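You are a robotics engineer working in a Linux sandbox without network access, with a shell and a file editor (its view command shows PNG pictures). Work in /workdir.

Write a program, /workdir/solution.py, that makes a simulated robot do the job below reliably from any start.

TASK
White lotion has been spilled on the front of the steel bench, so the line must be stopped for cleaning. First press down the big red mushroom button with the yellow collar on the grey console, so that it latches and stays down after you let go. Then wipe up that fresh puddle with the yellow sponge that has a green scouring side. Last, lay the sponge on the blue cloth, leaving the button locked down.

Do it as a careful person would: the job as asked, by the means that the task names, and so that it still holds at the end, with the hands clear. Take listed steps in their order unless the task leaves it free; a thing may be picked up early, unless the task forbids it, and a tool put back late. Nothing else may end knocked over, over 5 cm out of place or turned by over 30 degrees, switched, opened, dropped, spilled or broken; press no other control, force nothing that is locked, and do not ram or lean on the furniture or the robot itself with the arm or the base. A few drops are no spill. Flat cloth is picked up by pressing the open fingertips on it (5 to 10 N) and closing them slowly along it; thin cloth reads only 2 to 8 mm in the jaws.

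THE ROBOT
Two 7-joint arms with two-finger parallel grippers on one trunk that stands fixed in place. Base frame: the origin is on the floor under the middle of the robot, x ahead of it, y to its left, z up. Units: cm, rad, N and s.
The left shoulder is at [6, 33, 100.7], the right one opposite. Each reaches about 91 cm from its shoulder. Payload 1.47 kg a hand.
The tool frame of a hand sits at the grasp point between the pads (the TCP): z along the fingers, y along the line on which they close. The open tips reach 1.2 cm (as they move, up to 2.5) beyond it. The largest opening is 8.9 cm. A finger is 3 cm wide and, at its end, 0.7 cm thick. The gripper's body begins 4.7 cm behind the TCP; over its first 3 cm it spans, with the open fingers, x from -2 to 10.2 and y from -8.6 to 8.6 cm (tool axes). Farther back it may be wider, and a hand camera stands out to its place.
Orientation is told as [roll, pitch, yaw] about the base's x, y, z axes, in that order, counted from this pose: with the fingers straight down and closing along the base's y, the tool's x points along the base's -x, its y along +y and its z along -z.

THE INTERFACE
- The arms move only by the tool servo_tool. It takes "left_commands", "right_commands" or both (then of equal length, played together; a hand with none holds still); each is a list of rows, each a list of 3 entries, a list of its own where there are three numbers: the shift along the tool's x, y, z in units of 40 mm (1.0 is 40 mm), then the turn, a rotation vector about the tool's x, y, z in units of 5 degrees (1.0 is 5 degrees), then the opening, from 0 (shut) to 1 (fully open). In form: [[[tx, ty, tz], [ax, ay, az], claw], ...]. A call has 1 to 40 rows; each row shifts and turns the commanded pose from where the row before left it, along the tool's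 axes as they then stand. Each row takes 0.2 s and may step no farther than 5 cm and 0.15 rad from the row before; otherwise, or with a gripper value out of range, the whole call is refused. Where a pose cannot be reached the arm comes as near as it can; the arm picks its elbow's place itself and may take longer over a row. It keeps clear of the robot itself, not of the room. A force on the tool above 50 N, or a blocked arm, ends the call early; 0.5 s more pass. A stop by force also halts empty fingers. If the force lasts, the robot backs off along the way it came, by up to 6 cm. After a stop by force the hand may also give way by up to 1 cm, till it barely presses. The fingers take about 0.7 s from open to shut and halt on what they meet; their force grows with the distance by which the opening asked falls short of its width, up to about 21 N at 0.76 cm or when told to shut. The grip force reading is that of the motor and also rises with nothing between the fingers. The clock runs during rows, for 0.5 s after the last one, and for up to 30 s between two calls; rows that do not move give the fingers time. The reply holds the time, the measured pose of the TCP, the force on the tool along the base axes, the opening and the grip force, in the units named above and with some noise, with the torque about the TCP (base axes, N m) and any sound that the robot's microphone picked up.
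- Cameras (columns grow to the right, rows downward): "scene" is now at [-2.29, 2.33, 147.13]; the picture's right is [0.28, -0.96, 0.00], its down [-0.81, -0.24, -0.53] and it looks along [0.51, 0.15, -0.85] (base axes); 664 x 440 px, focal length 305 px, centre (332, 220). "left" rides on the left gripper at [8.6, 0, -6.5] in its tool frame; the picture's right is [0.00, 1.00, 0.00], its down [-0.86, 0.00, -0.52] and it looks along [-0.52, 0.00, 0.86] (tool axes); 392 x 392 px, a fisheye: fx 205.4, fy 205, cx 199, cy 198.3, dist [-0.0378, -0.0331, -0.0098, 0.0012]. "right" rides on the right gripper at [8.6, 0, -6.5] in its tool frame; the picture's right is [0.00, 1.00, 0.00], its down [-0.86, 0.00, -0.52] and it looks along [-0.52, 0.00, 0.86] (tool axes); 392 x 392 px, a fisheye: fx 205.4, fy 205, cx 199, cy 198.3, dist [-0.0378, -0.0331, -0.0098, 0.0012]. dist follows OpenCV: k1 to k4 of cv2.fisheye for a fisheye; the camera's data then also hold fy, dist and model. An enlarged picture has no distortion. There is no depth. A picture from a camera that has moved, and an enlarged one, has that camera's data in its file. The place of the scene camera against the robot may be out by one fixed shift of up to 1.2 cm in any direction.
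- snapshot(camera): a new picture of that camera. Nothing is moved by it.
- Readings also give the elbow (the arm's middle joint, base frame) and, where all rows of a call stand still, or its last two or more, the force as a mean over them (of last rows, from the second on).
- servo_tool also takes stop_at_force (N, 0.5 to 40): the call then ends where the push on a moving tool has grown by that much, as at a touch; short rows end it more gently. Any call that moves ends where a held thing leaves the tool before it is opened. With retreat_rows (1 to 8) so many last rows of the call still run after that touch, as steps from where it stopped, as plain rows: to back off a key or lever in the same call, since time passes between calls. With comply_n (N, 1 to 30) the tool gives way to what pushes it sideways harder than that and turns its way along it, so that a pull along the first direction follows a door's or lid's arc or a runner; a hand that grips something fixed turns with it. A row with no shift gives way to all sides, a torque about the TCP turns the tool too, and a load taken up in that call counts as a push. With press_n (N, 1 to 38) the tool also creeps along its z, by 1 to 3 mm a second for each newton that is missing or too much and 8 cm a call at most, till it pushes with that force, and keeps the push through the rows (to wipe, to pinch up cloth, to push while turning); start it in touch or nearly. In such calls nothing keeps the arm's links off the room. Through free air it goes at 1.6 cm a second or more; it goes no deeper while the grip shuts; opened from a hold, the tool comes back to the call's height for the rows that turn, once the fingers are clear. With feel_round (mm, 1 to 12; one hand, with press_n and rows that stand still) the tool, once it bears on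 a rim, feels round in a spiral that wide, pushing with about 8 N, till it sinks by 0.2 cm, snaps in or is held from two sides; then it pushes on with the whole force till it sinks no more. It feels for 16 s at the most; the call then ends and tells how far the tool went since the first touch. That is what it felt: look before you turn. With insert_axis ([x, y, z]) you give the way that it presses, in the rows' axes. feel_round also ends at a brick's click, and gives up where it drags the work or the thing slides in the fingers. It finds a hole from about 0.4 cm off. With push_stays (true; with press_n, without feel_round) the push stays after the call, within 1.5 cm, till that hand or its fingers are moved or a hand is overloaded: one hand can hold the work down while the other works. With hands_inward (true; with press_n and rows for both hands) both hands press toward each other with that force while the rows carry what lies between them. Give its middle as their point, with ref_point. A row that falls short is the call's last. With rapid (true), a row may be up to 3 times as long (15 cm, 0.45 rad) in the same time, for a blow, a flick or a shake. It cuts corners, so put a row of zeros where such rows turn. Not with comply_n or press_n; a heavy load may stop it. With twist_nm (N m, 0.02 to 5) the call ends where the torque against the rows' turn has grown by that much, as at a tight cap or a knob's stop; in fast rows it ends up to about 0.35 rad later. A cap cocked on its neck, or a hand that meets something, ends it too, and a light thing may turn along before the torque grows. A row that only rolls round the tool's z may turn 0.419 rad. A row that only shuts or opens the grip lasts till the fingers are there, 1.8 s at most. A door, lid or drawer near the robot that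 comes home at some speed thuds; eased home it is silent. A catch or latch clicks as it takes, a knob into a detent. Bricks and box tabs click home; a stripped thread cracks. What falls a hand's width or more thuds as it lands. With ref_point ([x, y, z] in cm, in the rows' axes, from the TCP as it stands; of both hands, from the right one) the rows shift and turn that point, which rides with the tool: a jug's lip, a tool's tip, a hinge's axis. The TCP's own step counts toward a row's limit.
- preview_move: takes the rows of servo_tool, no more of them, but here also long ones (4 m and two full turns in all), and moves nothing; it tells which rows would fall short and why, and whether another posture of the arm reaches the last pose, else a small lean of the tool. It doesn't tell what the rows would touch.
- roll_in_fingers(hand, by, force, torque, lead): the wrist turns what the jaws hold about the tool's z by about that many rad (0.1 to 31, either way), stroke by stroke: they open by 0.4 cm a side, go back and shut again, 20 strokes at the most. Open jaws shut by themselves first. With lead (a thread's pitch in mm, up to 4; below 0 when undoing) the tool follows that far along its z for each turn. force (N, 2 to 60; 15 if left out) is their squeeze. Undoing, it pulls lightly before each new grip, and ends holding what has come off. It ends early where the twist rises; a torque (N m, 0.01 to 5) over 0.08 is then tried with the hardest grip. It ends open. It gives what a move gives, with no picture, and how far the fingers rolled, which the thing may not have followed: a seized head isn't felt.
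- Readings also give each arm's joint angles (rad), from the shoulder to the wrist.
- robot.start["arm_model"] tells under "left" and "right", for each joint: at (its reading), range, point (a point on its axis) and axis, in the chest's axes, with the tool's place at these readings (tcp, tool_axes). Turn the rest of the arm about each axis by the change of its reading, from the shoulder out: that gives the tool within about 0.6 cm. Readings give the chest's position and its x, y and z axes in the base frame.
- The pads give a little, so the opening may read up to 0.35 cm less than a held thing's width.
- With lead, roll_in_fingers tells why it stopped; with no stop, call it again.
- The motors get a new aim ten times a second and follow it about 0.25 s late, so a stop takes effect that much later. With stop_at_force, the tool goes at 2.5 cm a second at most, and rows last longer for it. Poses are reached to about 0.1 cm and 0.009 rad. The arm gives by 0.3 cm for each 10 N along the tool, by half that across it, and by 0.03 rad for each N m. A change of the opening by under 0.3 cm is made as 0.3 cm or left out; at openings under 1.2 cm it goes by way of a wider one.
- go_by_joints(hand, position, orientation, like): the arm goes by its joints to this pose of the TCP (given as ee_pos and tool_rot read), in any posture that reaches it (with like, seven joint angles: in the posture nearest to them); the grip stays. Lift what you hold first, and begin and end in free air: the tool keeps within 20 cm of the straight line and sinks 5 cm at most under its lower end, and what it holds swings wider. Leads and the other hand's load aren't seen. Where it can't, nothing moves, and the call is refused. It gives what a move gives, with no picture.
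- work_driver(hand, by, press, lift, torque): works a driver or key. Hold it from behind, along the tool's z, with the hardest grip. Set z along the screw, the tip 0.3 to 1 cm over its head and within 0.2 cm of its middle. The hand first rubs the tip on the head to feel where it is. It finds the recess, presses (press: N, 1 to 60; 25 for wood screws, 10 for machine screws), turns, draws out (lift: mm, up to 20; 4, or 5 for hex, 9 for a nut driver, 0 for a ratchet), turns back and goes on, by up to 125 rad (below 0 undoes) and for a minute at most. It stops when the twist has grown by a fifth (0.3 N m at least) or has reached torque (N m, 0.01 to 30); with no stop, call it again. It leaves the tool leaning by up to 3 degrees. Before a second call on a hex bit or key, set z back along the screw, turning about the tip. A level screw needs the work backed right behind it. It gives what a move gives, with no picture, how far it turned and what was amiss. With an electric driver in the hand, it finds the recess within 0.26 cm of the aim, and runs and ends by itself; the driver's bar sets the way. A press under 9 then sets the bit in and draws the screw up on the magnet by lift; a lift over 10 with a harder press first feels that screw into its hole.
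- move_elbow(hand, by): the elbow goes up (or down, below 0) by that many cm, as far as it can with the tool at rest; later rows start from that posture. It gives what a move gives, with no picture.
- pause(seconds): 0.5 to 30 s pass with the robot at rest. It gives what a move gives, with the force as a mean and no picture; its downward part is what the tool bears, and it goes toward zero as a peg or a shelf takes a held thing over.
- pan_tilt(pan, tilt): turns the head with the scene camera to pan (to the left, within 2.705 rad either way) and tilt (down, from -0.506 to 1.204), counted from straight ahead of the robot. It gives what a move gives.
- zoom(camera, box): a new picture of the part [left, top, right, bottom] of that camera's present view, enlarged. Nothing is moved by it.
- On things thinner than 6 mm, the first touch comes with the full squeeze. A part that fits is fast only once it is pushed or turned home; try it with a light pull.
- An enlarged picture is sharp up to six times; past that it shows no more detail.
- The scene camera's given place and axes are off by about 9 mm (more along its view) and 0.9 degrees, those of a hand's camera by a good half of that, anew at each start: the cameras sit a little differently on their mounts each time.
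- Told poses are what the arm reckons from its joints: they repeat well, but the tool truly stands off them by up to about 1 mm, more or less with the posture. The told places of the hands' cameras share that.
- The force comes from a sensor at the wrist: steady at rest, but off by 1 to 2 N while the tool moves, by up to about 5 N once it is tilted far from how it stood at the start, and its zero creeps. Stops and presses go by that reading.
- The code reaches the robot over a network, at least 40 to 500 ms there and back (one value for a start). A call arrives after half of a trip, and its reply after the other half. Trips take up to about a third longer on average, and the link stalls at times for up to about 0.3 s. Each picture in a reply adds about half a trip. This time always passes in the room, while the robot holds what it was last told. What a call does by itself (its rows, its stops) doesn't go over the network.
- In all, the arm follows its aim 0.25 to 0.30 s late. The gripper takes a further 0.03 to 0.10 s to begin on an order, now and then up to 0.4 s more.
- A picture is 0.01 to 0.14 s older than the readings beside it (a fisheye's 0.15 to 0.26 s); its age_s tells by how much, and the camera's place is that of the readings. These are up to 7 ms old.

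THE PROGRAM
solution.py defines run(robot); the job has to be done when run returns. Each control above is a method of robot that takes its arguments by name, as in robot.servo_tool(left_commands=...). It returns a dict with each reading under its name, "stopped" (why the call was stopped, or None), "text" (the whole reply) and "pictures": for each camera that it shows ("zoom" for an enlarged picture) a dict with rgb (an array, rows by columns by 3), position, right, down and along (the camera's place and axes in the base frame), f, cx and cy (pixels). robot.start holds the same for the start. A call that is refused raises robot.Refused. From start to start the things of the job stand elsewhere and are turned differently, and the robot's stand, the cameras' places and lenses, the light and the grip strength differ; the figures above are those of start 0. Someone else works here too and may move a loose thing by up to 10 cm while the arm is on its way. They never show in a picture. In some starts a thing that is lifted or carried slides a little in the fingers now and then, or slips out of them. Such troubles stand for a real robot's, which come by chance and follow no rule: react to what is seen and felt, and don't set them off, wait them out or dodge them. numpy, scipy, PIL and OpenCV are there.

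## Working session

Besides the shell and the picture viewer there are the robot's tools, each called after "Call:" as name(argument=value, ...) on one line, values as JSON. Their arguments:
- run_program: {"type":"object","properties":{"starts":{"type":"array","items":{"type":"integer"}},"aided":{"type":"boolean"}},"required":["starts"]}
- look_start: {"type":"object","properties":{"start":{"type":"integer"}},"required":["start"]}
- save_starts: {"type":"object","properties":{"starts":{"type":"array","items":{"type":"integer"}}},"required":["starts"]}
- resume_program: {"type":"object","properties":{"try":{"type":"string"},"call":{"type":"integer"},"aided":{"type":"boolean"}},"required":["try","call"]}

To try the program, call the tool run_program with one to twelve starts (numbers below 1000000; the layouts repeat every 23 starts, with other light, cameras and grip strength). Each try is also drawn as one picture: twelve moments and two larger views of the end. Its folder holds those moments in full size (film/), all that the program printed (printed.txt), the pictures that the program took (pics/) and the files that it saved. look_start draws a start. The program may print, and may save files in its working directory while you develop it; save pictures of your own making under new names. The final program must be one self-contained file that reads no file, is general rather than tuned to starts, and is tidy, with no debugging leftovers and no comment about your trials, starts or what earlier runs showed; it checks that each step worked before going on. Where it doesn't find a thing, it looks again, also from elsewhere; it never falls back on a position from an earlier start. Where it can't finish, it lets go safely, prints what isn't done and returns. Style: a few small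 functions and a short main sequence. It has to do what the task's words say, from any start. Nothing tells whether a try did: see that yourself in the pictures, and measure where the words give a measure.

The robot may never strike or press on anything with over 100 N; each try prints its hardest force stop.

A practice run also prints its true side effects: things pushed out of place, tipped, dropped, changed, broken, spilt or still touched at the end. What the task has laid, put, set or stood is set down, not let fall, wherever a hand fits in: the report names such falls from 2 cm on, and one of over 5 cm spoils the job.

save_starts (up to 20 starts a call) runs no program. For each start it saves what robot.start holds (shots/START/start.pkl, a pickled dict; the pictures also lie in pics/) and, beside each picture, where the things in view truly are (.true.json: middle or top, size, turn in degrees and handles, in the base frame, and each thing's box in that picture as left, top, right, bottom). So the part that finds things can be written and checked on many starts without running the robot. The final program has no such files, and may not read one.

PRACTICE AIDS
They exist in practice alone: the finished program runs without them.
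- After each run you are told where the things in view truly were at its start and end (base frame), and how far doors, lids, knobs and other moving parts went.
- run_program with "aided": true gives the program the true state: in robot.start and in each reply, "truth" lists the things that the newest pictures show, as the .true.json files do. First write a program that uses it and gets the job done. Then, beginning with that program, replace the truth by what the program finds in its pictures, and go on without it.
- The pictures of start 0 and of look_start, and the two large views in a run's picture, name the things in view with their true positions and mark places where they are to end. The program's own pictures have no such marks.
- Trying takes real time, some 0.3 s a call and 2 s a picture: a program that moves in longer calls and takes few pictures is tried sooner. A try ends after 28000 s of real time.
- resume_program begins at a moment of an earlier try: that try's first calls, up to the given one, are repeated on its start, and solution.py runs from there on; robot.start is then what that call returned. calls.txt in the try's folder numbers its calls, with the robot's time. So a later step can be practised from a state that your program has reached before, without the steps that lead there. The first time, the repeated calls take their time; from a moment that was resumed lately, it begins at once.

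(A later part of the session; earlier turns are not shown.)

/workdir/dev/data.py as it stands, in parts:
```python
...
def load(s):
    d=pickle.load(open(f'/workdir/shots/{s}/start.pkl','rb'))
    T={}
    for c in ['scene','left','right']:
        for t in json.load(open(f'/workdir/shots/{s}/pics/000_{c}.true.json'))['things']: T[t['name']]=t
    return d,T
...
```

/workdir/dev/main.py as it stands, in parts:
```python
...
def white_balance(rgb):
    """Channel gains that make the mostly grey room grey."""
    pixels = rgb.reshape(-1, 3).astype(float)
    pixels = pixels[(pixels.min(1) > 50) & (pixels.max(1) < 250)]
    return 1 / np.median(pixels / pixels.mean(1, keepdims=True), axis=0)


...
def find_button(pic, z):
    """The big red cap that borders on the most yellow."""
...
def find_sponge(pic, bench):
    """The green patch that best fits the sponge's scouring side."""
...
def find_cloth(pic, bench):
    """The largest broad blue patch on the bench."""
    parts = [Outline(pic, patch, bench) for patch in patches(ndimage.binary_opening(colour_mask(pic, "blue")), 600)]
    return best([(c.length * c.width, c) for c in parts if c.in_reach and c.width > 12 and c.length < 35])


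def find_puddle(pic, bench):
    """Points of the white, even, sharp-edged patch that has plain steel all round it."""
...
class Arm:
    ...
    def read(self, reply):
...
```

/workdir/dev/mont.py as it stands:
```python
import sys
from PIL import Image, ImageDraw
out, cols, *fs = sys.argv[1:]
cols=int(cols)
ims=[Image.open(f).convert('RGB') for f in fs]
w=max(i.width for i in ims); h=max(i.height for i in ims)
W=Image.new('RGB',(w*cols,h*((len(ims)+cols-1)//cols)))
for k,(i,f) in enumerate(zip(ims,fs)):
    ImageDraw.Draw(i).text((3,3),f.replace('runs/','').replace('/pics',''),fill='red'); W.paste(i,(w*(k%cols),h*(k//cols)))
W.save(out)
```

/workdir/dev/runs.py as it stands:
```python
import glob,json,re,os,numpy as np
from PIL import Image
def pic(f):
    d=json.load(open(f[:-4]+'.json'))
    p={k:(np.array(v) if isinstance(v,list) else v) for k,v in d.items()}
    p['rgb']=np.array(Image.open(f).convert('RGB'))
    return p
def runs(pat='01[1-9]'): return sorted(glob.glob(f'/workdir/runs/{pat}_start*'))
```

```bash
cd /workdir && cat dev/main.py
```

```text
"""Latch the emergency stop, wipe up the lotion with the sponge, lay the sponge on the cloth.

Lengths are in cm, angles in rad, forces in N. The fingers always point straight down.
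"""
from contextlib import suppress

import cv2
import numpy as np
from scipy import ndimage
from scipy.spatial.transform import Rotation

# Rough heights that aim the first looks; the true ones are then measured.
BENCH_HEIGHT, BUTTON_HEIGHT = 85.0, 94.0
SPONGE_LENGTH, SPONGE_WIDTH, SPONGE_HEIGHT = 9.0, 6.0, 3.2
# Hue, its spread (degrees) and the least saturation, after white balance.
COLOURS = {"red": (0, 16, 0.42), "yellow": (46, 14, 0.33), "green": (128, 32, 0.2), "blue": (209, 14, 0.27)}

HEAD_POSES = [(0.1, 0.95), (-0.35, 0.9), (0.55, 1.0), (0.1, 0.7)]
REST = {"left": (36.0, 16.0, 112.0), "right": (36.0, -56.0, 112.0)}
CLEAR_HEIGHT = BUTTON_HEIGHT + 6  # from here up, a hand passes over what stands on the bench
REACH, WRIST_HEIGHT = 72.0, 28.5  # of the wrist from the shoulder, and over the TCP
OPEN_TIPS, SHUT_TIPS = 1.2, 2.5  # how far the fingertips reach beyond the TCP
SPONGE_CLAW = 0.52  # a light squeeze, which leaves the sponge able to soak
GRASP_HEIGHT, CARRY_HEIGHT = 3.1, 6.3  # of the TCP over the bench
WIPE_YAW = np.pi  # the sponge's length along x, the wrist in the middle of its range
WIPE_FORCE = 4.0
WIPE_STEP = 0.18  # per row: slow enough to soak the lotion up instead of pushing it along
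UP = np.array([0.0, 0.0, 1.0])


class Failed(Exception):
    """A step can't be finished."""


class Slipped(Failed):
    """The sponge is no longer held well."""


# ---------------------------------------------------------------- geometry

def nearest(angle, to, period=2 * np.pi):
    """The angle, shifted by whole periods to lie nearest to another."""
    return to + (angle - to + period / 2) % period - period / 2


def tool_axes(yaw, roll=0.0, pitch=0.0):
    return Rotation.from_euler("xyz", [roll, pitch, yaw]).as_matrix() @ np.diag([-1.0, 1.0, -1.0])


def on_level(pic, pixels, z):
    """The points at height z that the pixels (column, row) show."""
    flat = (np.atleast_2d(pixels) - [pic["cx"], pic["cy"]]) / [pic["f"], pic.get("fy", pic["f"])]
    if pic.get("model") == "fisheye":
        flat = cv2.fisheye.undistortPoints(flat[:, None], np.eye(3), np.array(pic["dist"]))[:, 0]
    ways = flat[:, :1] * pic["right"] + flat[:, 1:] * pic["down"] + pic["along"]
    return pic["position"] + ways * (z - pic["position"][2]) / np.minimum(ways[:, 2:], -1e-3)


def pixels_of(pic, points):
    seen = (np.atleast_2d(points) - pic["position"]) @ np.array([pic["right"], pic["down"], pic["along"]]).T
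    flat = seen[:, :2] / np.maximum(seen[:, 2:], 1e-3)
    if pic.get("model") == "fisheye":
        flat = cv2.fisheye.distortPoints(flat[:, None], np.eye(3), np.array(pic["dist"]))[:, 0]
    return flat * [pic["f"], pic.get("fy", pic["f"])] + [pic["cx"], pic["cy"]]


def crossing(sights):
    """The point nearest to all lines of sight, each given as (eye, point seen)."""
    ways = [(point - eye) / np.linalg.norm(point - eye) for eye, point in sights]
    across = [np.eye(3) - np.outer(way, way) for way in ways]
    return np.linalg.solve(sum(across), sum(a @ eye for a, (eye, _) in zip(across, sights)))


def plan_stroke(lotion, low, high, cloth_edge):
    """Begin and end of a stroke, away from the cloth, over as much of the lotion as the sponge spans."""
    x, span, margin = lotion[:, 0], SPONGE_LENGTH - 1, SPONGE_WIDTH / 2 + 0.7
    lane = max((lotion[(x >= a) & (x < a + span)] for a in np.arange(x.min(), x.max() + 0.1, 0.25)), key=len)
    near, far = lane.min(0), lane.max(0)
    middle = np.clip((near[0] + far[0]) / 2, low[0] + span / 2, high[0] - span / 2)
    return (middle, max(near[1] - margin, cloth_edge + margin)), (middle, far[1] + 2.5)


def top_view(pic, low, high, z, cell):
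    """The level z between the corners low and high as seen from above, and each cell's x, y."""
    grid = np.stack(np.meshgrid(*(np.arange(a, b, cell) for a, b in zip(low, high)), indexing="ij"), -1)
    points = np.c_[grid.reshape(-1, 2), np.full(grid[..., 0].size, z)]
    where = np.float32(pixels_of(pic, points).reshape(grid.shape))
    return cv2.remap(np.float32(pic["rgb"]), where, None, cv2.INTER_LINEAR, borderMode=cv2.BORDER_REPLICATE), grid


# ---------------------------------------------------------------- finding things

class Outline:
    """The rectangle round a patch of a picture that is taken to lie at height z."""

    def __init__(self, pic, patch, z):
        contour = max(cv2.findContours(np.uint8(patch), cv2.RETR_EXTERNAL, cv2.CHAIN_APPROX_NONE)[0], key=len)
        self.points = np.float32(on_level(pic, contour[:, 0], z)[:, :2])
        middle, sides, degrees = cv2.minAreaRect(self.points)
        self.middle = np.array([*middle, z])
        self.length, self.width = max(sides), min(sides)
        self.yaw = np.radians(degrees if sides[0] > sides[1] else degrees + 90)
        self.in_reach = 15 < middle[0] < 85 and abs(middle[1]) < 65


def white_balance(rgb):
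    """Channel gains that make the mostly grey room grey."""
    pixels = rgb.reshape(-1, 3).astype(float)
    pixels = pixels[(pixels.min(1) > 50) & (pixels.max(1) < 250)]
    return 1 / np.median(pixels / pixels.mean(1, keepdims=True), axis=0)


def colour_mask(pic, colour):
    hue, spread, least = COLOURS[colour]
    h, s, v = cv2.split(cv2.cvtColor(np.float32(pic["rgb"] * pic["gains"] / 255), cv2.COLOR_RGB2HSV))
    return (np.abs(nearest(h, hue, 360) - hue) < spread) & (s > least) & (v > 0.12)


def patches(mask, least):
    """The connected parts of a mask that have at least so many pixels."""
    labels, _ = ndimage.label(mask)
    return [labels == k for k in np.flatnonzero(np.bincount(labels.ravel()) >= least) if k]


def best(scored):
    """Of (score, thing) pairs, the thing with the highest score, or None."""
    return max(scored, key=lambda pair: pair[0], default=(0, None))[1]


def find_button(pic, z):
    """The big red cap that borders on the most yellow."""
    yellow, found = colour_mask(pic, "yellow"), []
    for patch in patches(colour_mask(pic, "red"), 20):
        cap = Outline(pic, patch, z)
        collar = np.count_nonzero(ndimage.binary_dilation(patch, iterations=4) & yellow)
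        if cap.in_reach and cap.width > 2.5 and cap.length < 9 and collar > 5:
            found.append((collar, cap))
    return best(found)


def find_sponge(pic, bench):
    """The green patch that best fits the sponge's scouring side."""
    found = []
    for patch in patches(ndimage.binary_opening(colour_mask(pic, "green")), 60):
        top = Outline(pic, patch, bench + SPONGE_HEIGHT)
        misfit = abs(top.length / SPONGE_LENGTH - 1) + abs(top.width / SPONGE_WIDTH - 1)
        if top.in_reach and misfit < 0.85:
            found.append((-misfit, top))
    return best(found)


def find_cloth(pic, bench):
    """The largest broad blue patch on the bench."""
    parts = [Outline(pic, patch, bench) for patch in patches(ndimage.binary_opening(colour_mask(pic, "blue")), 600)]
    return best([(c.length * c.width, c) for c in parts if c.in_reach and c.width > 12 and c.length < 35])


def find_puddle(pic, bench):
    """Points of the white, even, sharp-edged patch that has plain steel all round it."""
    cell = 0.25
    view, grid = top_view(pic, (15, -50), (70, 60), bench, cell)
    light = ndimage.gaussian_filter(view.min(2), 0.7)
    lift = light - ndimage.grey_opening(light, size=int(14 / cell))
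    slope = ndimage.gaussian_gradient_magnitude(light, 0.7)
    found = []
    for level in (8, 14, 22, 32, 45):
        for patch in patches(lift > level, 8 / cell**2):
            inside, outside = (ndimage.distance_transform_edt(part) * cell for part in (patch, ~patch))
            edge, ring = patch & (inside <= cell), (outside > 1) & (outside < 2)
            sharpness = np.percentile(slope[edge], 10) / (np.percentile(slope[(inside > 1) | ring], 85) + 0.5)
            evenness = np.percentile(light[ring], 20) / (np.percentile(light[ring], 80) + 1)
            whole = np.count_nonzero(patch[4:-4, 4:-4]) == np.count_nonzero(patch)
            if whole and inside.max() > 1.3 and sharpness > 4 and evenness > 0.7:
                found.append((sharpness, grid[patch]))
    return best(found)


def find_marks(pic, low, high, bench):
    """Points of the sharp, light marks that lotion has left on the steel between two corners."""
    cell = 0.05
    view, grid = top_view(pic, low - 1, high + 1, bench, cell)
    fine, broad = (cv2.GaussianBlur(view[..., :2].mean(2), (0, 0), blur / cell) for blur in (0.1, 0.4))
    lift = fine - broad
    within = ((grid > low) & (grid < high)).all(2)
    marks = patches(within & (lift > max(4, 10 * np.median(np.abs(lift)))), 0.03 / cell**2)
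    return grid[np.any(marks, axis=0)] if marks else None


# ---------------------------------------------------------------- the robot

class Eyes:
    """The cameras, with their colour casts and the scene camera's error of place taken out."""

    def __init__(self, robot):
        self.robot = robot
        self.gains = {name: white_balance(pic["rgb"]) for name, pic in robot.start["pictures"].items()}
        self.shift = np.zeros(3)
        self.head = None

    def prepared(self, pic, camera):
        shift = self.shift if camera == "scene" else 0
        return dict(pic, gains=self.gains[camera], position=pic["position"] + shift)

    def look(self, camera):
        return self.prepared(self.robot.snapshot(camera=camera)["pictures"][camera], camera)

    def turn_head(self, pose):
        if pose != self.head:
            self.robot.pan_tilt(pan=pose[0], tilt=pose[1])
            self.head = pose

    def close_up(self, low, high, z):
        """An enlarged scene picture of the level z between two corners."""
        self.turn_head(HEAD_POSES[0])
        pic = self.look("scene")
        corners = pixels_of(pic, [[x, y, z] for x in (low[0], high[0]) for y in (low[1], high[1])])
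        box = np.clip([corners.min(0) - 5, corners.max(0) + 5], 0, pic["rgb"].shape[1::-1])
        reply = self.robot.zoom(camera="scene", box=box.ravel().astype(int).tolist())
        return self.prepared(reply["pictures"]["zoom"], "scene")

    def search(self, finder, z, name):
        """Looks for a thing with the head turned several ways, and from both hands."""
        views = [("scene", pose) for pose in HEAD_POSES] + [("left", HEAD_POSES[0]), ("right", HEAD_POSES[0])]
        for camera, pose in views:
            self.turn_head(pose)
            thing = finder(self.look(camera), z)
            if thing is not None:
                return thing
        raise Failed(f"the {name} is nowhere to be seen")

    def align(self, bench):
        """Shifts the scene camera so that it agrees with the more exact left hand camera."""
        self.turn_head(HEAD_POSES[0])
        far, near = self.look("scene"), self.look("left")
        pairs = [(finder(near, bench), finder(far, bench)) for finder in (find_sponge, find_cloth)]
        gaps = [a.middle - b.middle for a, b in pairs if a and b and np.linalg.norm(a.middle - b.middle) < 6]
        if gaps:
            self.shift = self.shift + np.mean(gaps, axis=0)


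class Arm:
    """One arm. Its yaw counts whole turns, so that no move runs the wrist into its stop."""

    def __init__(self, robot, side):
        self.robot, self.side = robot, side
        self.shoulder = np.add(robot.start["chest position"], robot.start["arm_model"][side]["point"][0])
        self.claw, self.clicked = 1.0, False
        self.read(robot.start)

    def read(self, reply):
        side = self.side
        self.position = np.array(reply[f"{side}_ee_pos"])
        roll, pitch, yaw = reply[f"{side}_tool_rot"]
        wrist = reply[f"{side}_joint angles"][-1] * (1 if side == "left" else -1)
        self.yaw = nearest(yaw, self.easy_yaw(self.position) + wrist)
        self.axes = tool_axes(yaw, roll, pitch)
        self.squeeze = reply[f"{side}_grip_force"]
        self.clicked |= "click" in reply["text"]

    def easy_yaw(self, point):
        """The yaw at which the wrist stands in the middle of its range."""
        return np.pi + np.arctan2(point[1] - self.shoulder[1], point[0] - self.shoulder[0])

    def within_reach(self, goal):
        """The goal, drawn in level toward the shoulder if the arm can't stretch so far."""
        out = goal - self.shoulder
        out[:2] *= min(1, np.sqrt(REACH**2 - (out[2] + WRIST_HEIGHT)**2) / np.linalg.norm(out[:2]))
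        return self.shoulder + out

    def holding(self):
        return self.claw == SPONGE_CLAW and self.squeeze > 2.0

    def play(self, rows, **options):
        """Runs the rows and tells why they were stopped, if they were."""
        for first in range(0, len(rows), 40):
            held = self.holding()
            reply = self.robot.servo_tool(**{f"{self.side}_commands": rows[first:first + 40]}, **options)
            self.read(reply)
            stopped = reply["stopped"]
            unhindered = stopped and "force" not in stopped and "block" not in stopped
            if held and (unhindered or not self.holding()):
                raise Slipped("the sponge slipped out of the fingers")
            if stopped:
                return stopped
        return None

    def glide(self, goal, yaw=None, step=3.0, **options):
        """Goes straight toward the goal, and tells why it was stopped, if it was."""
        way, turn = goal - self.position, 0.0 if yaw is None else yaw - self.yaw
        count = int(max(np.linalg.norm(way) / step, abs(turn) / 0.12)) + 1
        axes, rows = self.axes, []
        for k in range(1, count + 1):
            after = tool_axes(self.yaw + turn * k / count)
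            twist = Rotation.from_matrix(axes.T @ after).as_rotvec(degrees=True)
            rows.append([(axes.T @ way / count / 4).tolist(), (twist / 5).tolist(), self.claw])
            axes = after
        return self.play(rows, **options)

    def move(self, goal, yaw=None, **options):
        """Goes straight to the goal, and checks that it arrived."""
        stopped = self.glide(goal, yaw, **options)
        if stopped or np.linalg.norm(self.position - goal) > 2.5:
            raise Failed(f"the {self.side} hand didn't get to {np.round(goal)}: {stopped or 'out of reach'}")

    def at_height(self, z):
        return np.array([*self.position[:2], z])

    def rise_to(self, z, **options):
        if self.position[2] < z - 0.5:
            self.move(self.within_reach(self.at_height(z)), **options)

    def feel_down(self, lowest, force, step=0.25):
        """Sinks until it bears on something; gives the height there, or None if it met nothing."""
        stopped = self.glide(self.at_height(lowest), step=step, stop_at_force=force)
        return self.position[2] if stopped else None

    def wait(self, rows=3, **options):
        return self.play([[[0, 0, 0], [0, 0, 0], self.claw]] * rows, **options)

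    def grip(self, claw):
        self.claw = claw
        self.wait(6)

    def rest(self, yaw):
        self.rise_to(CLEAR_HEIGHT)
        self.move(np.array(REST[self.side]), yaw)


class Job:
    def __init__(self, robot):
        self.eyes, self.left, self.right = Eyes(robot), Arm(robot, "left"), Arm(robot, "right")
        self.bench = BENCH_HEIGHT

    # ------------------------------------------------------------ the button

    def locate_button(self):
        """The cap's middle, from two opposite sides, so that the hand camera's own error cancels."""
        hand = self.right
        rough = self.eyes.search(find_button, BUTTON_HEIGHT, "red button").middle
        for aside in ([-8, 0, 11], [-12, 0, 16]):
            sights = []
            for yaw in sorted((np.pi / 2, 3 * np.pi / 2), key=lambda yaw: abs(yaw - hand.yaw)):
                hand.move(rough + aside, yaw)
                pic = self.eyes.look("right")
                cap = find_button(pic, rough[2])
                if cap:
                    sights.append((pic["position"], cap.middle))
            if len(sights) == 2:
                return crossing(sights)
        raise Failed("the red button can't be made out from close by")

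    def push_button(self, cap, force):
        """Pushes the cap home with the shut fingers, and tells whether it stays down."""
        hand, above = self.right, cap + (SHUT_TIPS + 3.5) * UP
        hand.move(above)
        top = hand.feel_down(cap[2], 3.0, step=0.2)
        bottom = top and hand.feel_down(top - 3.0, force, step=0.15)
        hand.rise_to(above[2])
        if not bottom or not (hand.clicked or top - bottom > 0.5):
            return False
        # A cap that had sprung back would be met on the way to just above its lowest place.
        met = hand.feel_down(bottom + 0.35, 3.0, step=0.2)
        hand.rise_to(above[2])
        return met is None

    def press_stop(self):
        hand = self.right
        hand.claw = 0.0
        for force in (12, 20, 30):
            hand.rest(nearest(np.pi / 2, np.clip(hand.yaw, 1, 5), np.pi))
            if self.push_button(self.locate_button(), force):
                hand.rest(hand.yaw)
                return
        raise Failed("the button doesn't stay down")

    # ------------------------------------------------------------ holding the sponge

    def grasp_yaw(self, sponge):
        """Along the sponge's length, with the hand camera away from the things at the back of the bench."""
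        yaw = nearest(sponge.yaw, self.left.yaw, np.pi)
        if abs(yaw - self.left.yaw) < 0.2 and np.cos(yaw) > -0.2:
            return yaw
        return nearest(nearest(sponge.yaw, 0.0, np.pi), self.left.easy_yaw(sponge.middle))

    def lined_up(self, sponge, across, along):
        """Whether the sponge lies under the hand, lengthwise between the jaws."""
        off = np.abs(self.left.axes.T @ (sponge.middle - self.left.position))
        twist = abs(nearest(sponge.yaw, self.left.yaw, np.pi) - self.left.yaw)
        return off[0] < along and off[1] < across and twist < 0.15

    def hover_over_sponge(self):
        """Follows the sponge with the hand camera until the open jaws stand just above it."""
        hand = self.left
        for _ in range(8):
            sponge = find_sponge(self.eyes.look("left"), self.bench)
            if sponge is None:
                hand.rest(WIPE_YAW)
                sponge = self.eyes.search(find_sponge, self.bench, "sponge")
            elif self.lined_up(sponge, 0.4, 0.6) and hand.position[2] < sponge.middle[2] + 6:
                return
            near = self.lined_up(sponge, 2.5, 2.5)
            if not near:
                hand.rise_to(sponge.middle[2] + 9)
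            goal = sponge.middle + 5 * UP if near else hand.within_reach(sponge.middle + 12 * UP)
            hand.move(goal, self.grasp_yaw(sponge))
        raise Failed("the hand can't be lined up with the sponge")

    def straddle_sponge(self):
        """Sinks the jaws round the sponge, feeling for the bench's height; tells whether it is between them."""
        hand = self.left
        touched = hand.feel_down(self.bench - 2, 3.0)
        if touched is None or touched - OPEN_TIPS > self.bench + 1.5:
            return False
        self.bench = touched - OPEN_TIPS
        hand.move(hand.at_height(self.bench + GRASP_HEIGHT))
        sponge = find_sponge(self.eyes.look("left"), self.bench)
        return sponge and self.lined_up(sponge, 2.0, 2.2)

    def pick_sponge(self):
        hand = self.left
        for _ in range(4):
            hand.rise_to(self.bench + 12)
            self.hover_over_sponge()
            if self.straddle_sponge():
                hand.grip(SPONGE_CLAW)
                if hand.holding():
                    return
                hand.grip(1.0)
        raise Failed("the sponge can't be gripped")

    def carry(self, place):
        """Lifts the sponge just clear of the bench and takes it over a place."""
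        hand, height = self.left, self.bench + CARRY_HEIGHT
        hand.rise_to(height, step=1.0)
        hand.move(hand.within_reach(np.array([*place[:2], height])), WIPE_YAW, step=2.0)

    def set_down(self):
        """Lowers the sponge until it rests on what is below."""
        if self.left.feel_down(self.bench + OPEN_TIPS, 3.0) is None:
            raise Failed("there is nothing under the sponge to rest it on")

    def release(self):
        """Sets down what the hand still holds, and opens it."""
        if self.left.holding():
            with suppress(Slipped):
                self.set_down()
        self.left.grip(1.0)

    def with_sponge(self, action, *args):
        """Does something with the sponge in hand, taking it up again whenever it slips."""
        for _ in range(6):
            try:
                if not self.left.holding():
                    self.pick_sponge()
                return action(*args)
            except Slipped:
                self.release()
        raise Failed("the sponge keeps slipping")

    # ------------------------------------------------------------ wiping

    def stroke(self, begin, end):
        hand = self.left
        self.carry(begin)
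        self.set_down()
        hand.wait(press_n=WIPE_FORCE)
        if abs(hand.position[2] - self.bench - GRASP_HEIGHT) > 0.9:
            raise Slipped("the sponge has slid in the fingers")
        hand.move(np.array([*end, hand.position[2]]), step=WIPE_STEP, press_n=WIPE_FORCE)

    def inspect(self, low, high):
        """Takes the sponge out of the way and gives the marks between two corners."""
        self.carry([(low[0] + high[0]) / 2, high[1] + 9])
        return find_marks(self.eyes.close_up(low, high, self.bench), low, high, self.bench)

    def wipe_puddle(self):
        self.left.rest(WIPE_YAW)
        self.eyes.align(self.bench)
        lotion = self.eyes.search(find_puddle, self.bench, "puddle")
        low, high = lotion.min(0) - 3.5, lotion.max(0) + 3.5
        for _ in range(6):
            cloth_edge = self.eyes.search(find_cloth, self.bench, "blue cloth").points[:, 1].max()
            begin, end = plan_stroke(lotion, low, high, cloth_edge)
            self.with_sponge(self.stroke, begin, end)
            low[1], high[1] = max(low[1], cloth_edge + 2), max(high[1], end[1] + SPONGE_WIDTH)
            lotion = self.with_sponge(self.inspect, low, high)
            if lotion is None:
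                return
        raise Failed("some lotion is left on the bench")

    # ------------------------------------------------------------ putting the sponge away

    def put_on_cloth(self):
        cloth = self.eyes.search(find_cloth, self.bench, "blue cloth")
        self.carry(cloth.middle)
        again = find_cloth(self.eyes.look("scene"), self.bench)
        if again and again.width > cloth.width - 2 and np.linalg.norm(again.middle - cloth.middle) > 2:
            self.carry(again.middle)
        self.release()
        self.left.rise_to(self.bench + 22)

    def sponge_is_on_cloth(self):
        pic = self.eyes.look("left")
        sponge, cloth = find_sponge(pic, self.bench), find_cloth(pic, self.bench)
        return sponge and cloth and np.linalg.norm((sponge.middle - cloth.middle)[:2]) < 5

    def lay_sponge(self):
        for _ in range(3):
            self.with_sponge(self.put_on_cloth)
            if self.sponge_is_on_cloth():
                self.left.rest(WIPE_YAW)
                return
        raise Failed("the sponge doesn't lie on the cloth")

    def let_go(self):
        self.release()
        self.left.rise_to(CLEAR_HEIGHT)
        self.right.rise_to(CLEAR_HEIGHT)


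def attempt(step, refusal):
    """Runs a step and tells whether it worked."""
    try:
        step()
    except (Failed, refusal) as reason:
        print(f"Stopped: {reason}.")
        return False
    return True


def run(robot):
    job = Job(robot)
    pressed = attempt(job.press_stop, robot.Refused)
    wiped = pressed and attempt(job.wipe_puddle, robot.Refused)
    laid = (wiped or job.left.holding()) and attempt(job.lay_sponge, robot.Refused)
    if not laid:
        attempt(job.let_go, robot.Refused)
    steps = {"latch the button": pressed, "wipe up the puddle": wiped, "lay the sponge on the cloth": laid}
    for name, done in steps.items():
        print(f"{'Done' if done else 'Not done'}: {name}.")
```

```bash
cd /workdir && cat dev/m4.py dev/data.py dev/debug.py; ls dev shots | head -80
```

```text
import sys; sys.path.insert(0,'dev')
from runs import *; from main import *; import data
from multiprocessing import Pool
def rep(name,pics,true):
    out=[]
    for p in pics:
        r=find_puddle(p,85.0)
        out.append('none' if r is None else 'ok' if np.linalg.norm(r.mean(0)-true)<4.5 and np.abs(np.ptp(r,axis=0)-[7.2,8.8]).max()<1.2 else f'BAD{np.round(r.mean(0))}{np.ptp(r,axis=0)}')
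    return name,out
def true(s):
    _,T=data.load(s%23); return np.array(T['wiping cloth']['centre'][:2])+[-1.3,23]
def one_run(d):
    fs=sorted(glob.glob(d+'/pics/0[1-3]*_left.png'))[0]; n=int(os.path.basename(fs)[:3])
    return rep(d[-9:],[pic(f'{d}/pics/{n+k:03d}_scene.png') for k in (1,)]+[pic(fs)],true(int(d.split('start')[-1])))
def one_start(s):
    d,T=data.load(s)
    return rep(str(s),[d['pictures']['scene'],d['pictures']['left']],true(s))
if __name__=='__main__':
    from collections import Counter
    with Pool(2) as P:
        for R in (P.map(one_run,runs()),P.map(one_start,data.STARTS)):
            print(Counter(o[0] for _,o in R),Counter(o[1] for _,o in R),[n for n,o in R if o[0]!='ok'])
import pickle,json,glob,numpy as np
def load(s):
    d=pickle.load(open(f'/workdir/shots/{s}/start.pkl','rb'))
    T={}
    for c in ['scene','left','right']:
        for t in json.load(open(f'/workdir/shots/{s}/pics/000_{c}.true.json'))['things']: T[t['name']]=t
    return d,T
STARTS=sorted(int(p.split('/')[-1]) for p in glob.glob('/workdir/shots/*'))


# ======== development wrapper
import sys as _sys, traceback as _tb
_run = run
class _Log:
    def __init__(s, robot): s._r = robot; s.start = robot.start; s.Refused = robot.Refused
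    def __getattr__(s, name):
        f = getattr(s._r, name)
        def g(**k):
            r = f(**k)
            who = '/'.join(fr.name for fr in _tb.extract_stack()[-7:-1] if fr.name not in ('run','play','glide','with_sponge','g','<module>','w'))[-46:]
            if name == 'servo_tool':
                side = 'left' if 'left_commands' in k else 'right'
                extra = [l for l in r['text'].split('\n') if not l.startswith(('t:', 'left_', 'right_', 'chest', 'head', 'left joints', 'right joints')) and 'changed by as much' not in l]
                j = r[side+'_joint angles']
                print(f"{r['t']:6.1f} {who:46s} {side[0]}{len(k[side+'_commands']):3d} p{r[side+'_ee_pos']} yaw{r[side+'_tool_rot'][2]:.2f} F{r[side+'_ft_force']} o{r[side+'_opening']} g{r[side+'_grip_force']} j4={j[3]:.2f} j7={j[6]:.2f} e{np.round(r[side+'_elbow']).astype(int).tolist()}", 'TOUCH' if 'changed by as much' in r['text'] else '', *extra)
            else:
                print(f"       {who:46s} {name} {k}")
            return r
        return g
def _wrap(name):
    f = globals()[name]
    def w(*a):
        r = f(*a)
        if isinstance(r, Outline): d = f"{np.round(r.middle,2)} {r.length:.1f}x{r.width:.1f} yaw {np.degrees(r.yaw):.0f}"
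        elif r is None or r.ndim == 1: d = r
        else: d = (len(r), np.round(r.min(0),1), np.round(r.max(0),1)) if len(r) else 0
        if name == 'find_marks': d = (d, 'box', np.round(a[1],1).tolist(), np.round(a[2],1).tolist(), round(a[3],2))
        print('          >', name, d)
        return r
    globals()[name] = w
for _n in ('find_button','find_sponge','find_cloth','find_puddle','find_marks','crossing'): _wrap(_n)
def run(robot):
    import io, contextlib
    buf = io.StringIO()
    try:
        with contextlib.redirect_stdout(buf):
            _run(_Log(robot))
    finally:
        open('log.txt','w').write(buf.getvalue())
        print(' '.join(l for l in buf.getvalue().split('\n') if l.startswith(('Stopped','Not done','INJ'))) or 'all done')
dev:
a.png
data.py
debug.py
inject.py
lib.py
m0.png
m1.png
m1.py
m2.py
m3.py
m4.py
main.py
main_v1.py
mont.py
pp.sh
runs.py
s2.py
s3.py
s4.py
s5.py
summ.py
vis.py

shots:
0
1
10
11
12
13
14
15
16
17
18
19
2
20
200
201
202
203
204
205
206
207
208
209
21
210
211
212
213
214
215
216
217
218
219
22
220
221
222
223
224
225
226
227
228
229
23
230
231
232
233
234
235
236
237
```

```bash
cd /workdir && cat > dev/m5.py <<'EOF'
import sys; sys.path.insert(0,'dev')
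from main import *; import data
from multiprocessing import Pool
from collections import Counter
def one(s):
    d,T=data.load(s)
    out={}
    P={n:dict(p,gains=white_balance(p['rgb'])) for n,p in d['pictures'].items()}
    names={k:[n for n in T if k in n] for k in ('sponge','cloth','stop')}
    for cam in ('scene','left'):
        sp=find_sponge(P[cam],85.); cl=find_cloth(P[cam],85.)
        out['sp_'+cam]=None if sp is None else float(np.linalg.norm(sp.middle[:2]-np.array(T[names['sponge'][0]]['centre'][:2])))
        out['cl_'+cam]=None if cl is None else float(np.linalg.norm(cl.middle[:2]-np.array(T['wiping cloth']['centre'][:2])))
    b=find_button(P['scene'],94.)
    out['btn']=None if b is None else b.middle[:2]
    pu=find_puddle(P['scene'],85.)
    tr=np.array(T['wiping cloth']['centre'][:2])+[-1.3,23]
    out['pud']=None if pu is None else (float(np.linalg.norm(pu.mean(0)-tr)),np.ptp(pu,axis=0))
    return s,out,T
if __name__=='__main__':
    with Pool(2) as p: R=p.map(one,[s for s in data.STARTS if s>=200])
    print(list(R[0][2].keys()))
    for k in ('sp_scene','sp_left','cl_scene','cl_left'):
        v=[o[k] for _,o,_ in R]
        print(k,'none',[s for s,o,_ in R if o[k] is None],'max',max(x for x in v if x is not None))
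    print('btn none',[s for s,o,_ in R if o['btn'] is None])
    print('pud none',[s for s,o,_ in R if o['pud'] is None])
    print('pud bad',[(s,o['pud']) for s,o,_ in R if o['pud'] is not None and (o['pud'][0]>4.5 or np.abs(o['pud'][1]-[7.2,8.8]).max()>1.2)])
    import pickle; pickle.dump(R,open('dev/m5.pkl','wb'))
EOF
time python3 dev/m5.py
```

```text
['emergency stop button', 'sponge', 'wiping cloth', 'pusher button', 'check scale tare button', 'outfeed start button', 'gripper jaw switch', 'main switch', 'check scale', 'jar puck', 'outfeed stop button']
sp_scene none [] max 3.522324912449364
sp_left none [] max 1.5212023909375172
cl_scene none [] max 3.04876225814258
cl_left none [] max 1.9198934956268374
btn none [202]
pud none []
pud bad []
real	0m18.900s
user	0m36.433s
sys	0m0.417s
```

```bash
cd /workdir && python3 - <<'EOF'
import pickle,numpy as np
R=pickle.load(open('dev/m5.pkl','rb'))
e=[(s,np.linalg.norm(o['btn']-np.array(T['emergency stop button'].get('centre',T['emergency stop button'].get('top'))[:2]))) for s,o,T in R if o['btn'] is not None]
print(sorted(e,key=lambda x:-x[1])[:5])
for s,o,T in R:
    if s==202: print(T['emergency stop button'])
EOF
ls shots/202/pics; python3 dev/mont.py dev/a.png 2 shots/202/pics/000_scene.png shots/202/pics/000_right.png
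```

```text
[(255, np.float64(5.124715641367174)), (270, np.float64(3.866914656092763)), (229, np.float64(3.7265747126105957)), (216, np.float64(3.638458345137343)), (257, np.float64(3.490160725275948))]
{'name': 'emergency stop button', 'centre': [71.5, -32.5, 93.6], 'handles': [[71.5, -32.5, 93.8]], 'moves': 'slides', 'axis': [0.0, 0.0, -1.0], 'now': 0.0, 'shut_open': [0.0, 0.8], 'box': [145, 289, 161, 303]}
000_left.json
000_left.png
000_left.true.json
000_right.json
000_right.png
000_right.true.json
000_scene.json
000_scene.png
000_scene.true.json
```

View /workdir/dev/a.png

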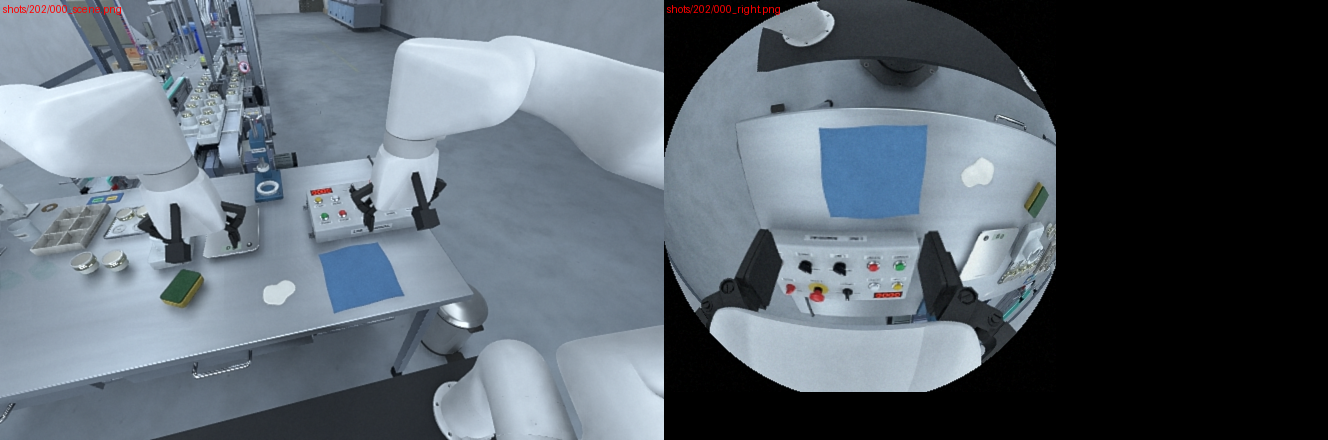

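```bash
cd /workdir && cp dev/main.py solution.py && python3 -m pyflakes solution.py 2>/dev/null; python3 -c "import ast;ast.parse(open('solution.py').read())"; wc -l solution.py; grep -n "open(\|truth\|INJ" solution.py
```

```text
540 solution.py
```

Call:
run_program(starts=[202,255,1012,1013,1015,1016,1017,1018,1019,1020,1021,1022])

```text
start 202: the program ran to its end; ended at 152 s after 68 calls; force stops 0; side effects: none; picture: runs/021_start202/film.png
truly, at the start (base frame, cm): emergency stop button middle [71.5, -32.5, 93.6], slid to 0.0 (shut 0.0, open 0.8); sponge middle [46.2, 30.4, 86.4]; wiping cloth middle [41.3, -18.2, 84.9], its own corners [[30.6, -8.5, 85.1], [31.4, -28.2, 84.9], [51.3, -27.5, 84.9], [50.5, -7.8, 85.0]], 100% lying open; gripper lift switch middle [60.5, -25.5, 92.0], turned to 0.0 degrees (shut 0.0, open 90.0); outfeed stop button middle [60.5, -18.0, 91.6], slid to -0.0 (shut 0.0, open 0.3); outfeed start button middle [60.5, -12.0, 91.6], slid to -0.0 (shut 0.0, open 0.3); gripper jaw switch middle [60.5, -33.5, 92.0], turned to 0.0 degrees (shut 0.0, open 90.0); packing drawer middle [45.2, 22.0, 73.8], slid to 0.0 (shut 0.0, open 34.0); check scale middle [66.5, 18.3, 85.7], turned -90.0 degrees; pusher button middle [60.5, -41.0, 91.6], slid to -0.0 (shut 0.0, open 0.3); jar puck middle [63.0, 36.3, 89.2], turned -87.0 degrees; counter reset button middle [69.0, -17.5, 91.6], slid to -0.0 (shut 0.0, open 0.3); capper button middle [69.0, -11.5, 91.6], slid to -0.0 (shut 0.0, open 0.3); outfeed speed dial middle [71.5, -24.5, 92.0], turned to 60.0 degrees (shut 0.0, open 120.0)
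truly, at the end (base frame, cm): emergency stop button middle [71.5, -32.5, 92.8], slid to 0.8 (shut 0.0, open 0.8); sponge middle [41.2, -20.4, 86.5]; wiping cloth middle [41.3, -18.2, 84.9], its own corners [[30.6, -8.6, 85.0], [31.4, -28.3, 84.9], [51.3, -27.6, 84.9], [50.4, -7.9, 85.0]], 100% lying open; check scale tare button middle [57.9, 12.8, 86.7], slid to -0.0 (shut 0.0, open 0.2); pusher button middle [60.5, -41.0, 91.6], slid to -0.0 (shut 0.0, open 0.3); gripper jaw switch middle [60.5, -33.5, 92.0], turned to 0.0 degrees (shut 0.0, open 90.0); packing drawer middle [45.2, 22.0, 73.8], slid to 0.0 (shut 0.0, open 34.0); check scale middle [66.5, 18.3, 85.7], turned -90.0 degrees; jar puck middle [63.0, 36.3, 89.2], turned -87.0 degrees; outfeed start button middle [60.5, -12.0, 91.6], slid to -0.0 (shut 0.0, open 0.3); main switch middle [71.5, -40.5, 92.0], turned to 90.0 degrees (shut 0.0, open 90.0); gripper lift switch middle [60.5, -25.5, 92.0], turned to 0.0 degrees (shut 0.0, open 90.0)
truly, parts that move: emergency stop button slides from 0 (shut) to 8 (open) mm: 0 at the start, 0 to 8 on the way, 8 at the end; gripper lift switch turns from 0 (shut) to 90 (open) degrees: 0 at the start, 0 to 0 on the way, 0 at the end; outfeed stop button slides from 0 (shut) to 3 (open) mm: -0 at the start, -0 to -0 on the way, -0 at the end; outfeed start button slides from 0 (shut) to 3 (open) mm: -0 at the start, -0 to -0 on the way, -0 at the end; gripper jaw switch turns from 0 (shut) to 90 (open) degrees: 0 at the start, 0 to 0 on the way, 0 at the end; packing drawer slides from 0 (shut) to 340 (open) mm: 0 at the start, 0 to 0 on the way, 0 at the end; pusher button slides from 0 (shut) to 3 (open) mm: -0 at the start, -0 to -0 on the way, -0 at the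 end; counter reset button slides from 0 (shut) to 3 (open) mm: -0 at the start, -0 to -0 on the way, -0 at the end
Done: latch the button.
Done: wipe up the puddle.
Done: lay the sponge on the cloth.

start 255: the program ran to its end; ended at 151 s after 67 calls; force stops 0; side effects: none; picture: runs/021_start255/film.png
truly, at the start (base frame, cm): emergency stop button middle [66.5, -32.5, 93.6], slid to 0.0 (shut 0.0, open 0.8); sponge middle [30.0, 33.0, 86.4]; wiping cloth middle [36.3, -18.2, 84.9], its own corners [[25.6, -8.5, 85.1], [26.4, -28.2, 84.9], [46.3, -27.5, 84.9], [45.5, -7.8, 85.0]], 100% lying open; pusher button middle [55.5, -41.0, 91.6], slid to -0.0 (shut 0.0, open 0.3); check scale middle [61.5, 17.3, 85.7], turned -90.0 degrees; outfeed start button middle [55.5, -12.0, 91.6], slid to -0.0 (shut 0.0, open 0.3); jar puck middle [58.0, 35.3, 89.2], turned -87.0 degrees; gripper jaw switch middle [55.5, -33.5, 92.0], turned to 0.0 degrees (shut 0.0, open 90.0)
truly, at the end (base frame, cm): emergency stop button middle [66.5, -32.5, 92.8], slid to 0.8 (shut 0.0, open 0.8); sponge middle [36.9, -17.7, 86.5]; wiping cloth middle [36.3, -18.2, 84.9], its own corners [[25.6, -8.5, 85.1], [26.4, -28.2, 84.9], [46.3, -27.5, 84.9], [45.5, -7.8, 85.0]], 100% lying open; check scale tare button middle [52.9, 11.8, 86.7], slid to -0.0 (shut 0.0, open 0.2); pusher button middle [55.5, -41.0, 91.6], slid to -0.0 (shut 0.0, open 0.3); gripper jaw switch middle [55.5, -33.5, 92.0], turned to 0.0 degrees (shut 0.0, open 90.0); check scale middle [61.5, 17.3, 85.7], turned -90.0 degrees; jar puck middle [58.0, 35.3, 89.2], turned -87.0 degrees; packing drawer middle [40.2, 22.0, 73.8], slid to 0.0 (shut 0.0, open 34.0); main switch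 middle [66.5, -40.5, 92.0], turned to 90.0 degrees (shut 0.0, open 90.0); outfeed start button middle [55.5, -12.0, 91.6], slid to -0.0 (shut 0.0, open 0.3); gripper lift switch middle [55.5, -25.5, 92.0], turned to 0.0 degrees (shut 0.0, open 90.0); outfeed stop button middle [55.5, -18.0, 91.6], slid to -0.0 (shut 0.0, open 0.3); capper button middle [64.0, -11.5, 91.6], slid to -0.0 (shut 0.0, open 0.3)
truly, parts that move: emergency stop button slides from 0 (shut) to 8 (open) mm: 0 at the start, 0 to 8 on the way, 8 at the end; pusher button slides from 0 (shut) to 3 (open) mm: -0 at the start, -0 to -0 on the way, -0 at the end; outfeed start button slides from 0 (shut) to 3 (open) mm: -0 at the start, -0 to -0 on the way, -0 at the end; gripper jaw switch turns from 0 (shut) to 90 (open) degrees: 0 at the start, 0 to 0 on the way, 0 at the end; main switch turns from 0 (shut) to 90 (open) degrees: 90 at the start, 90 to 90 on the way, 90 at the end; gripper lift switch turns from 0 (shut) to 90 (open) degrees: 0 at the start, 0 to 0 on the way, 0 at the end; outfeed stop button slides from 0 (shut) to 3 (open) mm: -0 at the start, -0 to -0 on the way, -0 at the end; outfeed speed dial turns from 0 (shut) to 120 (open) degrees: 60 at the start, 60 to 60 on the way, 60 at the end
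Done: latch the button.
Done: wipe up the puddle.
Done: lay the sponge on the cloth.

start 1012: the program ran to its end; ended at 176 s after 68 calls; force stops 0; side effects: none; picture: runs/021_start1012/film.png
truly, at the start (base frame, cm): emergency stop button middle [66.5, -27.5, 93.6], slid to 0.0 (shut 0.0, open 0.8); sponge middle [37.5, 37.5, 86.4]; wiping cloth middle [36.3, -13.2, 84.9], its own corners [[25.6, -3.5, 85.1], [26.4, -23.2, 84.9], [46.3, -22.5, 84.9], [45.5, -2.8, 85.0]], 100% lying open; check scale tare button middle [52.9, 9.4, 86.7], slid to -0.0 (shut 0.0, open 0.2); pusher button middle [55.5, -36.0, 91.6], slid to -0.0 (shut 0.0, open 0.3); jar puck middle [58.0, 32.9, 89.2], turned -87.0 degrees; check scale middle [61.5, 14.9, 85.7], turned -90.0 degrees; outfeed start button middle [55.5, -7.0, 91.6], slid to -0.0 (shut 0.0, open 0.3); packing drawer middle [40.2, 27.0, 73.8], slid to 0.0 (shut 0.0, open 34.0); gripper jaw switch middle [55.5, -28.5, 92.0], turned to 0.0 degrees (shut 0.0, open 90.0); jar cap middle [54.5, 47.9, 88.6], turned -50.0 degrees; main switch middle [66.5, -35.5, 92.0], turned to 90.0 degrees (shut 0.0, open 90.0); outfeed stop button middle [55.5, -13.0, 91.6], slid to -0.0 (shut 0.0, open 0.3); filled cream jar middle [54.5, 47.9, 86.8], turned -50.0 degrees; capper button middle [64.0, -6.5, 91.6], slid to -0.0 (shut 0.0, open 0.3)
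truly, at the end (base frame, cm): emergency stop button middle [66.5, -27.5, 92.8], slid to 0.8 (shut 0.0, open 0.8); sponge middle [36.3, -14.7, 86.5]; wiping cloth middle [36.3, -13.2, 84.9], its own corners [[25.6, -3.6, 85.1], [26.4, -23.3, 84.9], [46.3, -22.6, 84.9], [45.5, -2.9, 85.0]], 100% lying open; check scale tare button middle [52.9, 9.4, 86.7], slid to -0.0 (shut 0.0, open 0.2); pusher button middle [55.5, -36.0, 91.6], slid to -0.0 (shut 0.0, open 0.3); outfeed start button middle [55.5, -7.0, 91.6], slid to -0.0 (shut 0.0, open 0.3); check scale middle [61.5, 14.9, 85.7], turned -90.0 degrees; jar puck middle [58.0, 32.9, 89.2], turned -87.0 degrees; gripper jaw switch middle [55.5, -28.5, 92.0], turned to 0.0 degrees (shut 0.0, open 90.0); packing drawer middle [40.2, 27.0, 73.8], slid to 0.0 (shut 0.0, open 34.0); outfeed stop button middle [55.5, -13.0, 91.6], slid to -0.0 (shut 0.0, open 0.3); capper button middle [64.0, -6.5, 91.6], slid to -0.0 (shut 0.0, open 0.3); main switch middle [66.5, -35.5, 92.0], turned to 90.0 degrees (shut 0.0, open 90.0); jar cap middle [54.5, 47.9, 88.6], turned -50.0 degrees; counter reset button middle [64.0, -12.5, 91.6], slid to -0.0 (shut 0.0, open 0.3); filled cream jar middle [54.5, 47.9, 86.8], turned -50.0 degrees
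truly, parts that move: emergency stop button slides from 0 (shut) to 8 (open) mm: 0 at the start, 0 to 8 on the way, 8 at the end; check scale tare button slides from 0 (shut) to 2 (open) mm: -0 at the start, -0 to -0 on the way, -0 at the end; pusher button slides from 0 (shut) to 3 (open) mm: -0 at the start, -0 to -0 on the way, -0 at the end; outfeed start button slides from 0 (shut) to 3 (open) mm: -0 at the start, -0 to -0 on the way, -0 at the end; packing drawer slides from 0 (shut) to 340 (open) mm: 0 at the start, 0 to 0 on the way, 0 at the end; gripper jaw switch turns from 0 (shut) to 90 (open) degrees: 0 at the start, 0 to 0 on the way, 0 at the end; main switch turns from 0 (shut) to 90 (open) degrees: 90 at the start, 90 to 90 on the way, 90 at the end; outfeed stop button slides from 0 (shut) to 3 (open) mm: -0 at the start, -0 to -0 on the way, -0 at the end
Done: latch the button.
Done: wipe up the puddle.
Done: lay the sponge on the cloth.

start 1013: the program ran to its end; ended at 180 s after 76 calls; force stops 0; side effects: none; picture: runs/021_start1013/film.png
truly, at the start (base frame, cm): emergency stop button middle [66.5, -32.5, 93.6], slid to 0.0 (shut 0.0, open 0.8); sponge middle [27.4, 29.5, 86.4]; wiping cloth middle [36.3, -18.2, 84.9], its own corners [[25.6, -8.5, 85.1], [26.4, -28.2, 84.9], [46.3, -27.5, 84.9], [45.5, -7.8, 85.0]], 100% lying open; check scale tare button middle [52.9, 13.7, 86.7], slid to -0.0 (shut 0.0, open 0.2); check scale middle [61.5, 19.2, 85.7], turned -90.0 degrees; outfeed start button middle [55.5, -12.0, 91.6], slid to -0.0 (shut 0.0, open 0.3); packing drawer middle [40.2, 22.0, 73.8], slid to 0.0 (shut 0.0, open 34.0); jar puck middle [58.0, 37.2, 89.2], turned -87.0 degrees; outfeed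 stop button middle [55.5, -18.0, 91.6], slid to -0.0 (shut 0.0, open 0.3); capper button middle [64.0, -11.5, 91.6], slid to -0.0 (shut 0.0, open 0.3); pusher button middle [55.5, -41.0, 91.6], slid to -0.0 (shut 0.0, open 0.3); counter reset button middle [64.0, -17.5, 91.6], slid to -0.0 (shut 0.0, open 0.3); press lever middle [80.5, 2.2, 115.0], turned to -0.0 degrees (shut 0.0, open 90.0); press ram middle [81.0, 6.0, 103.3], slid to -0.0 (shut 0.0, open 5.6)
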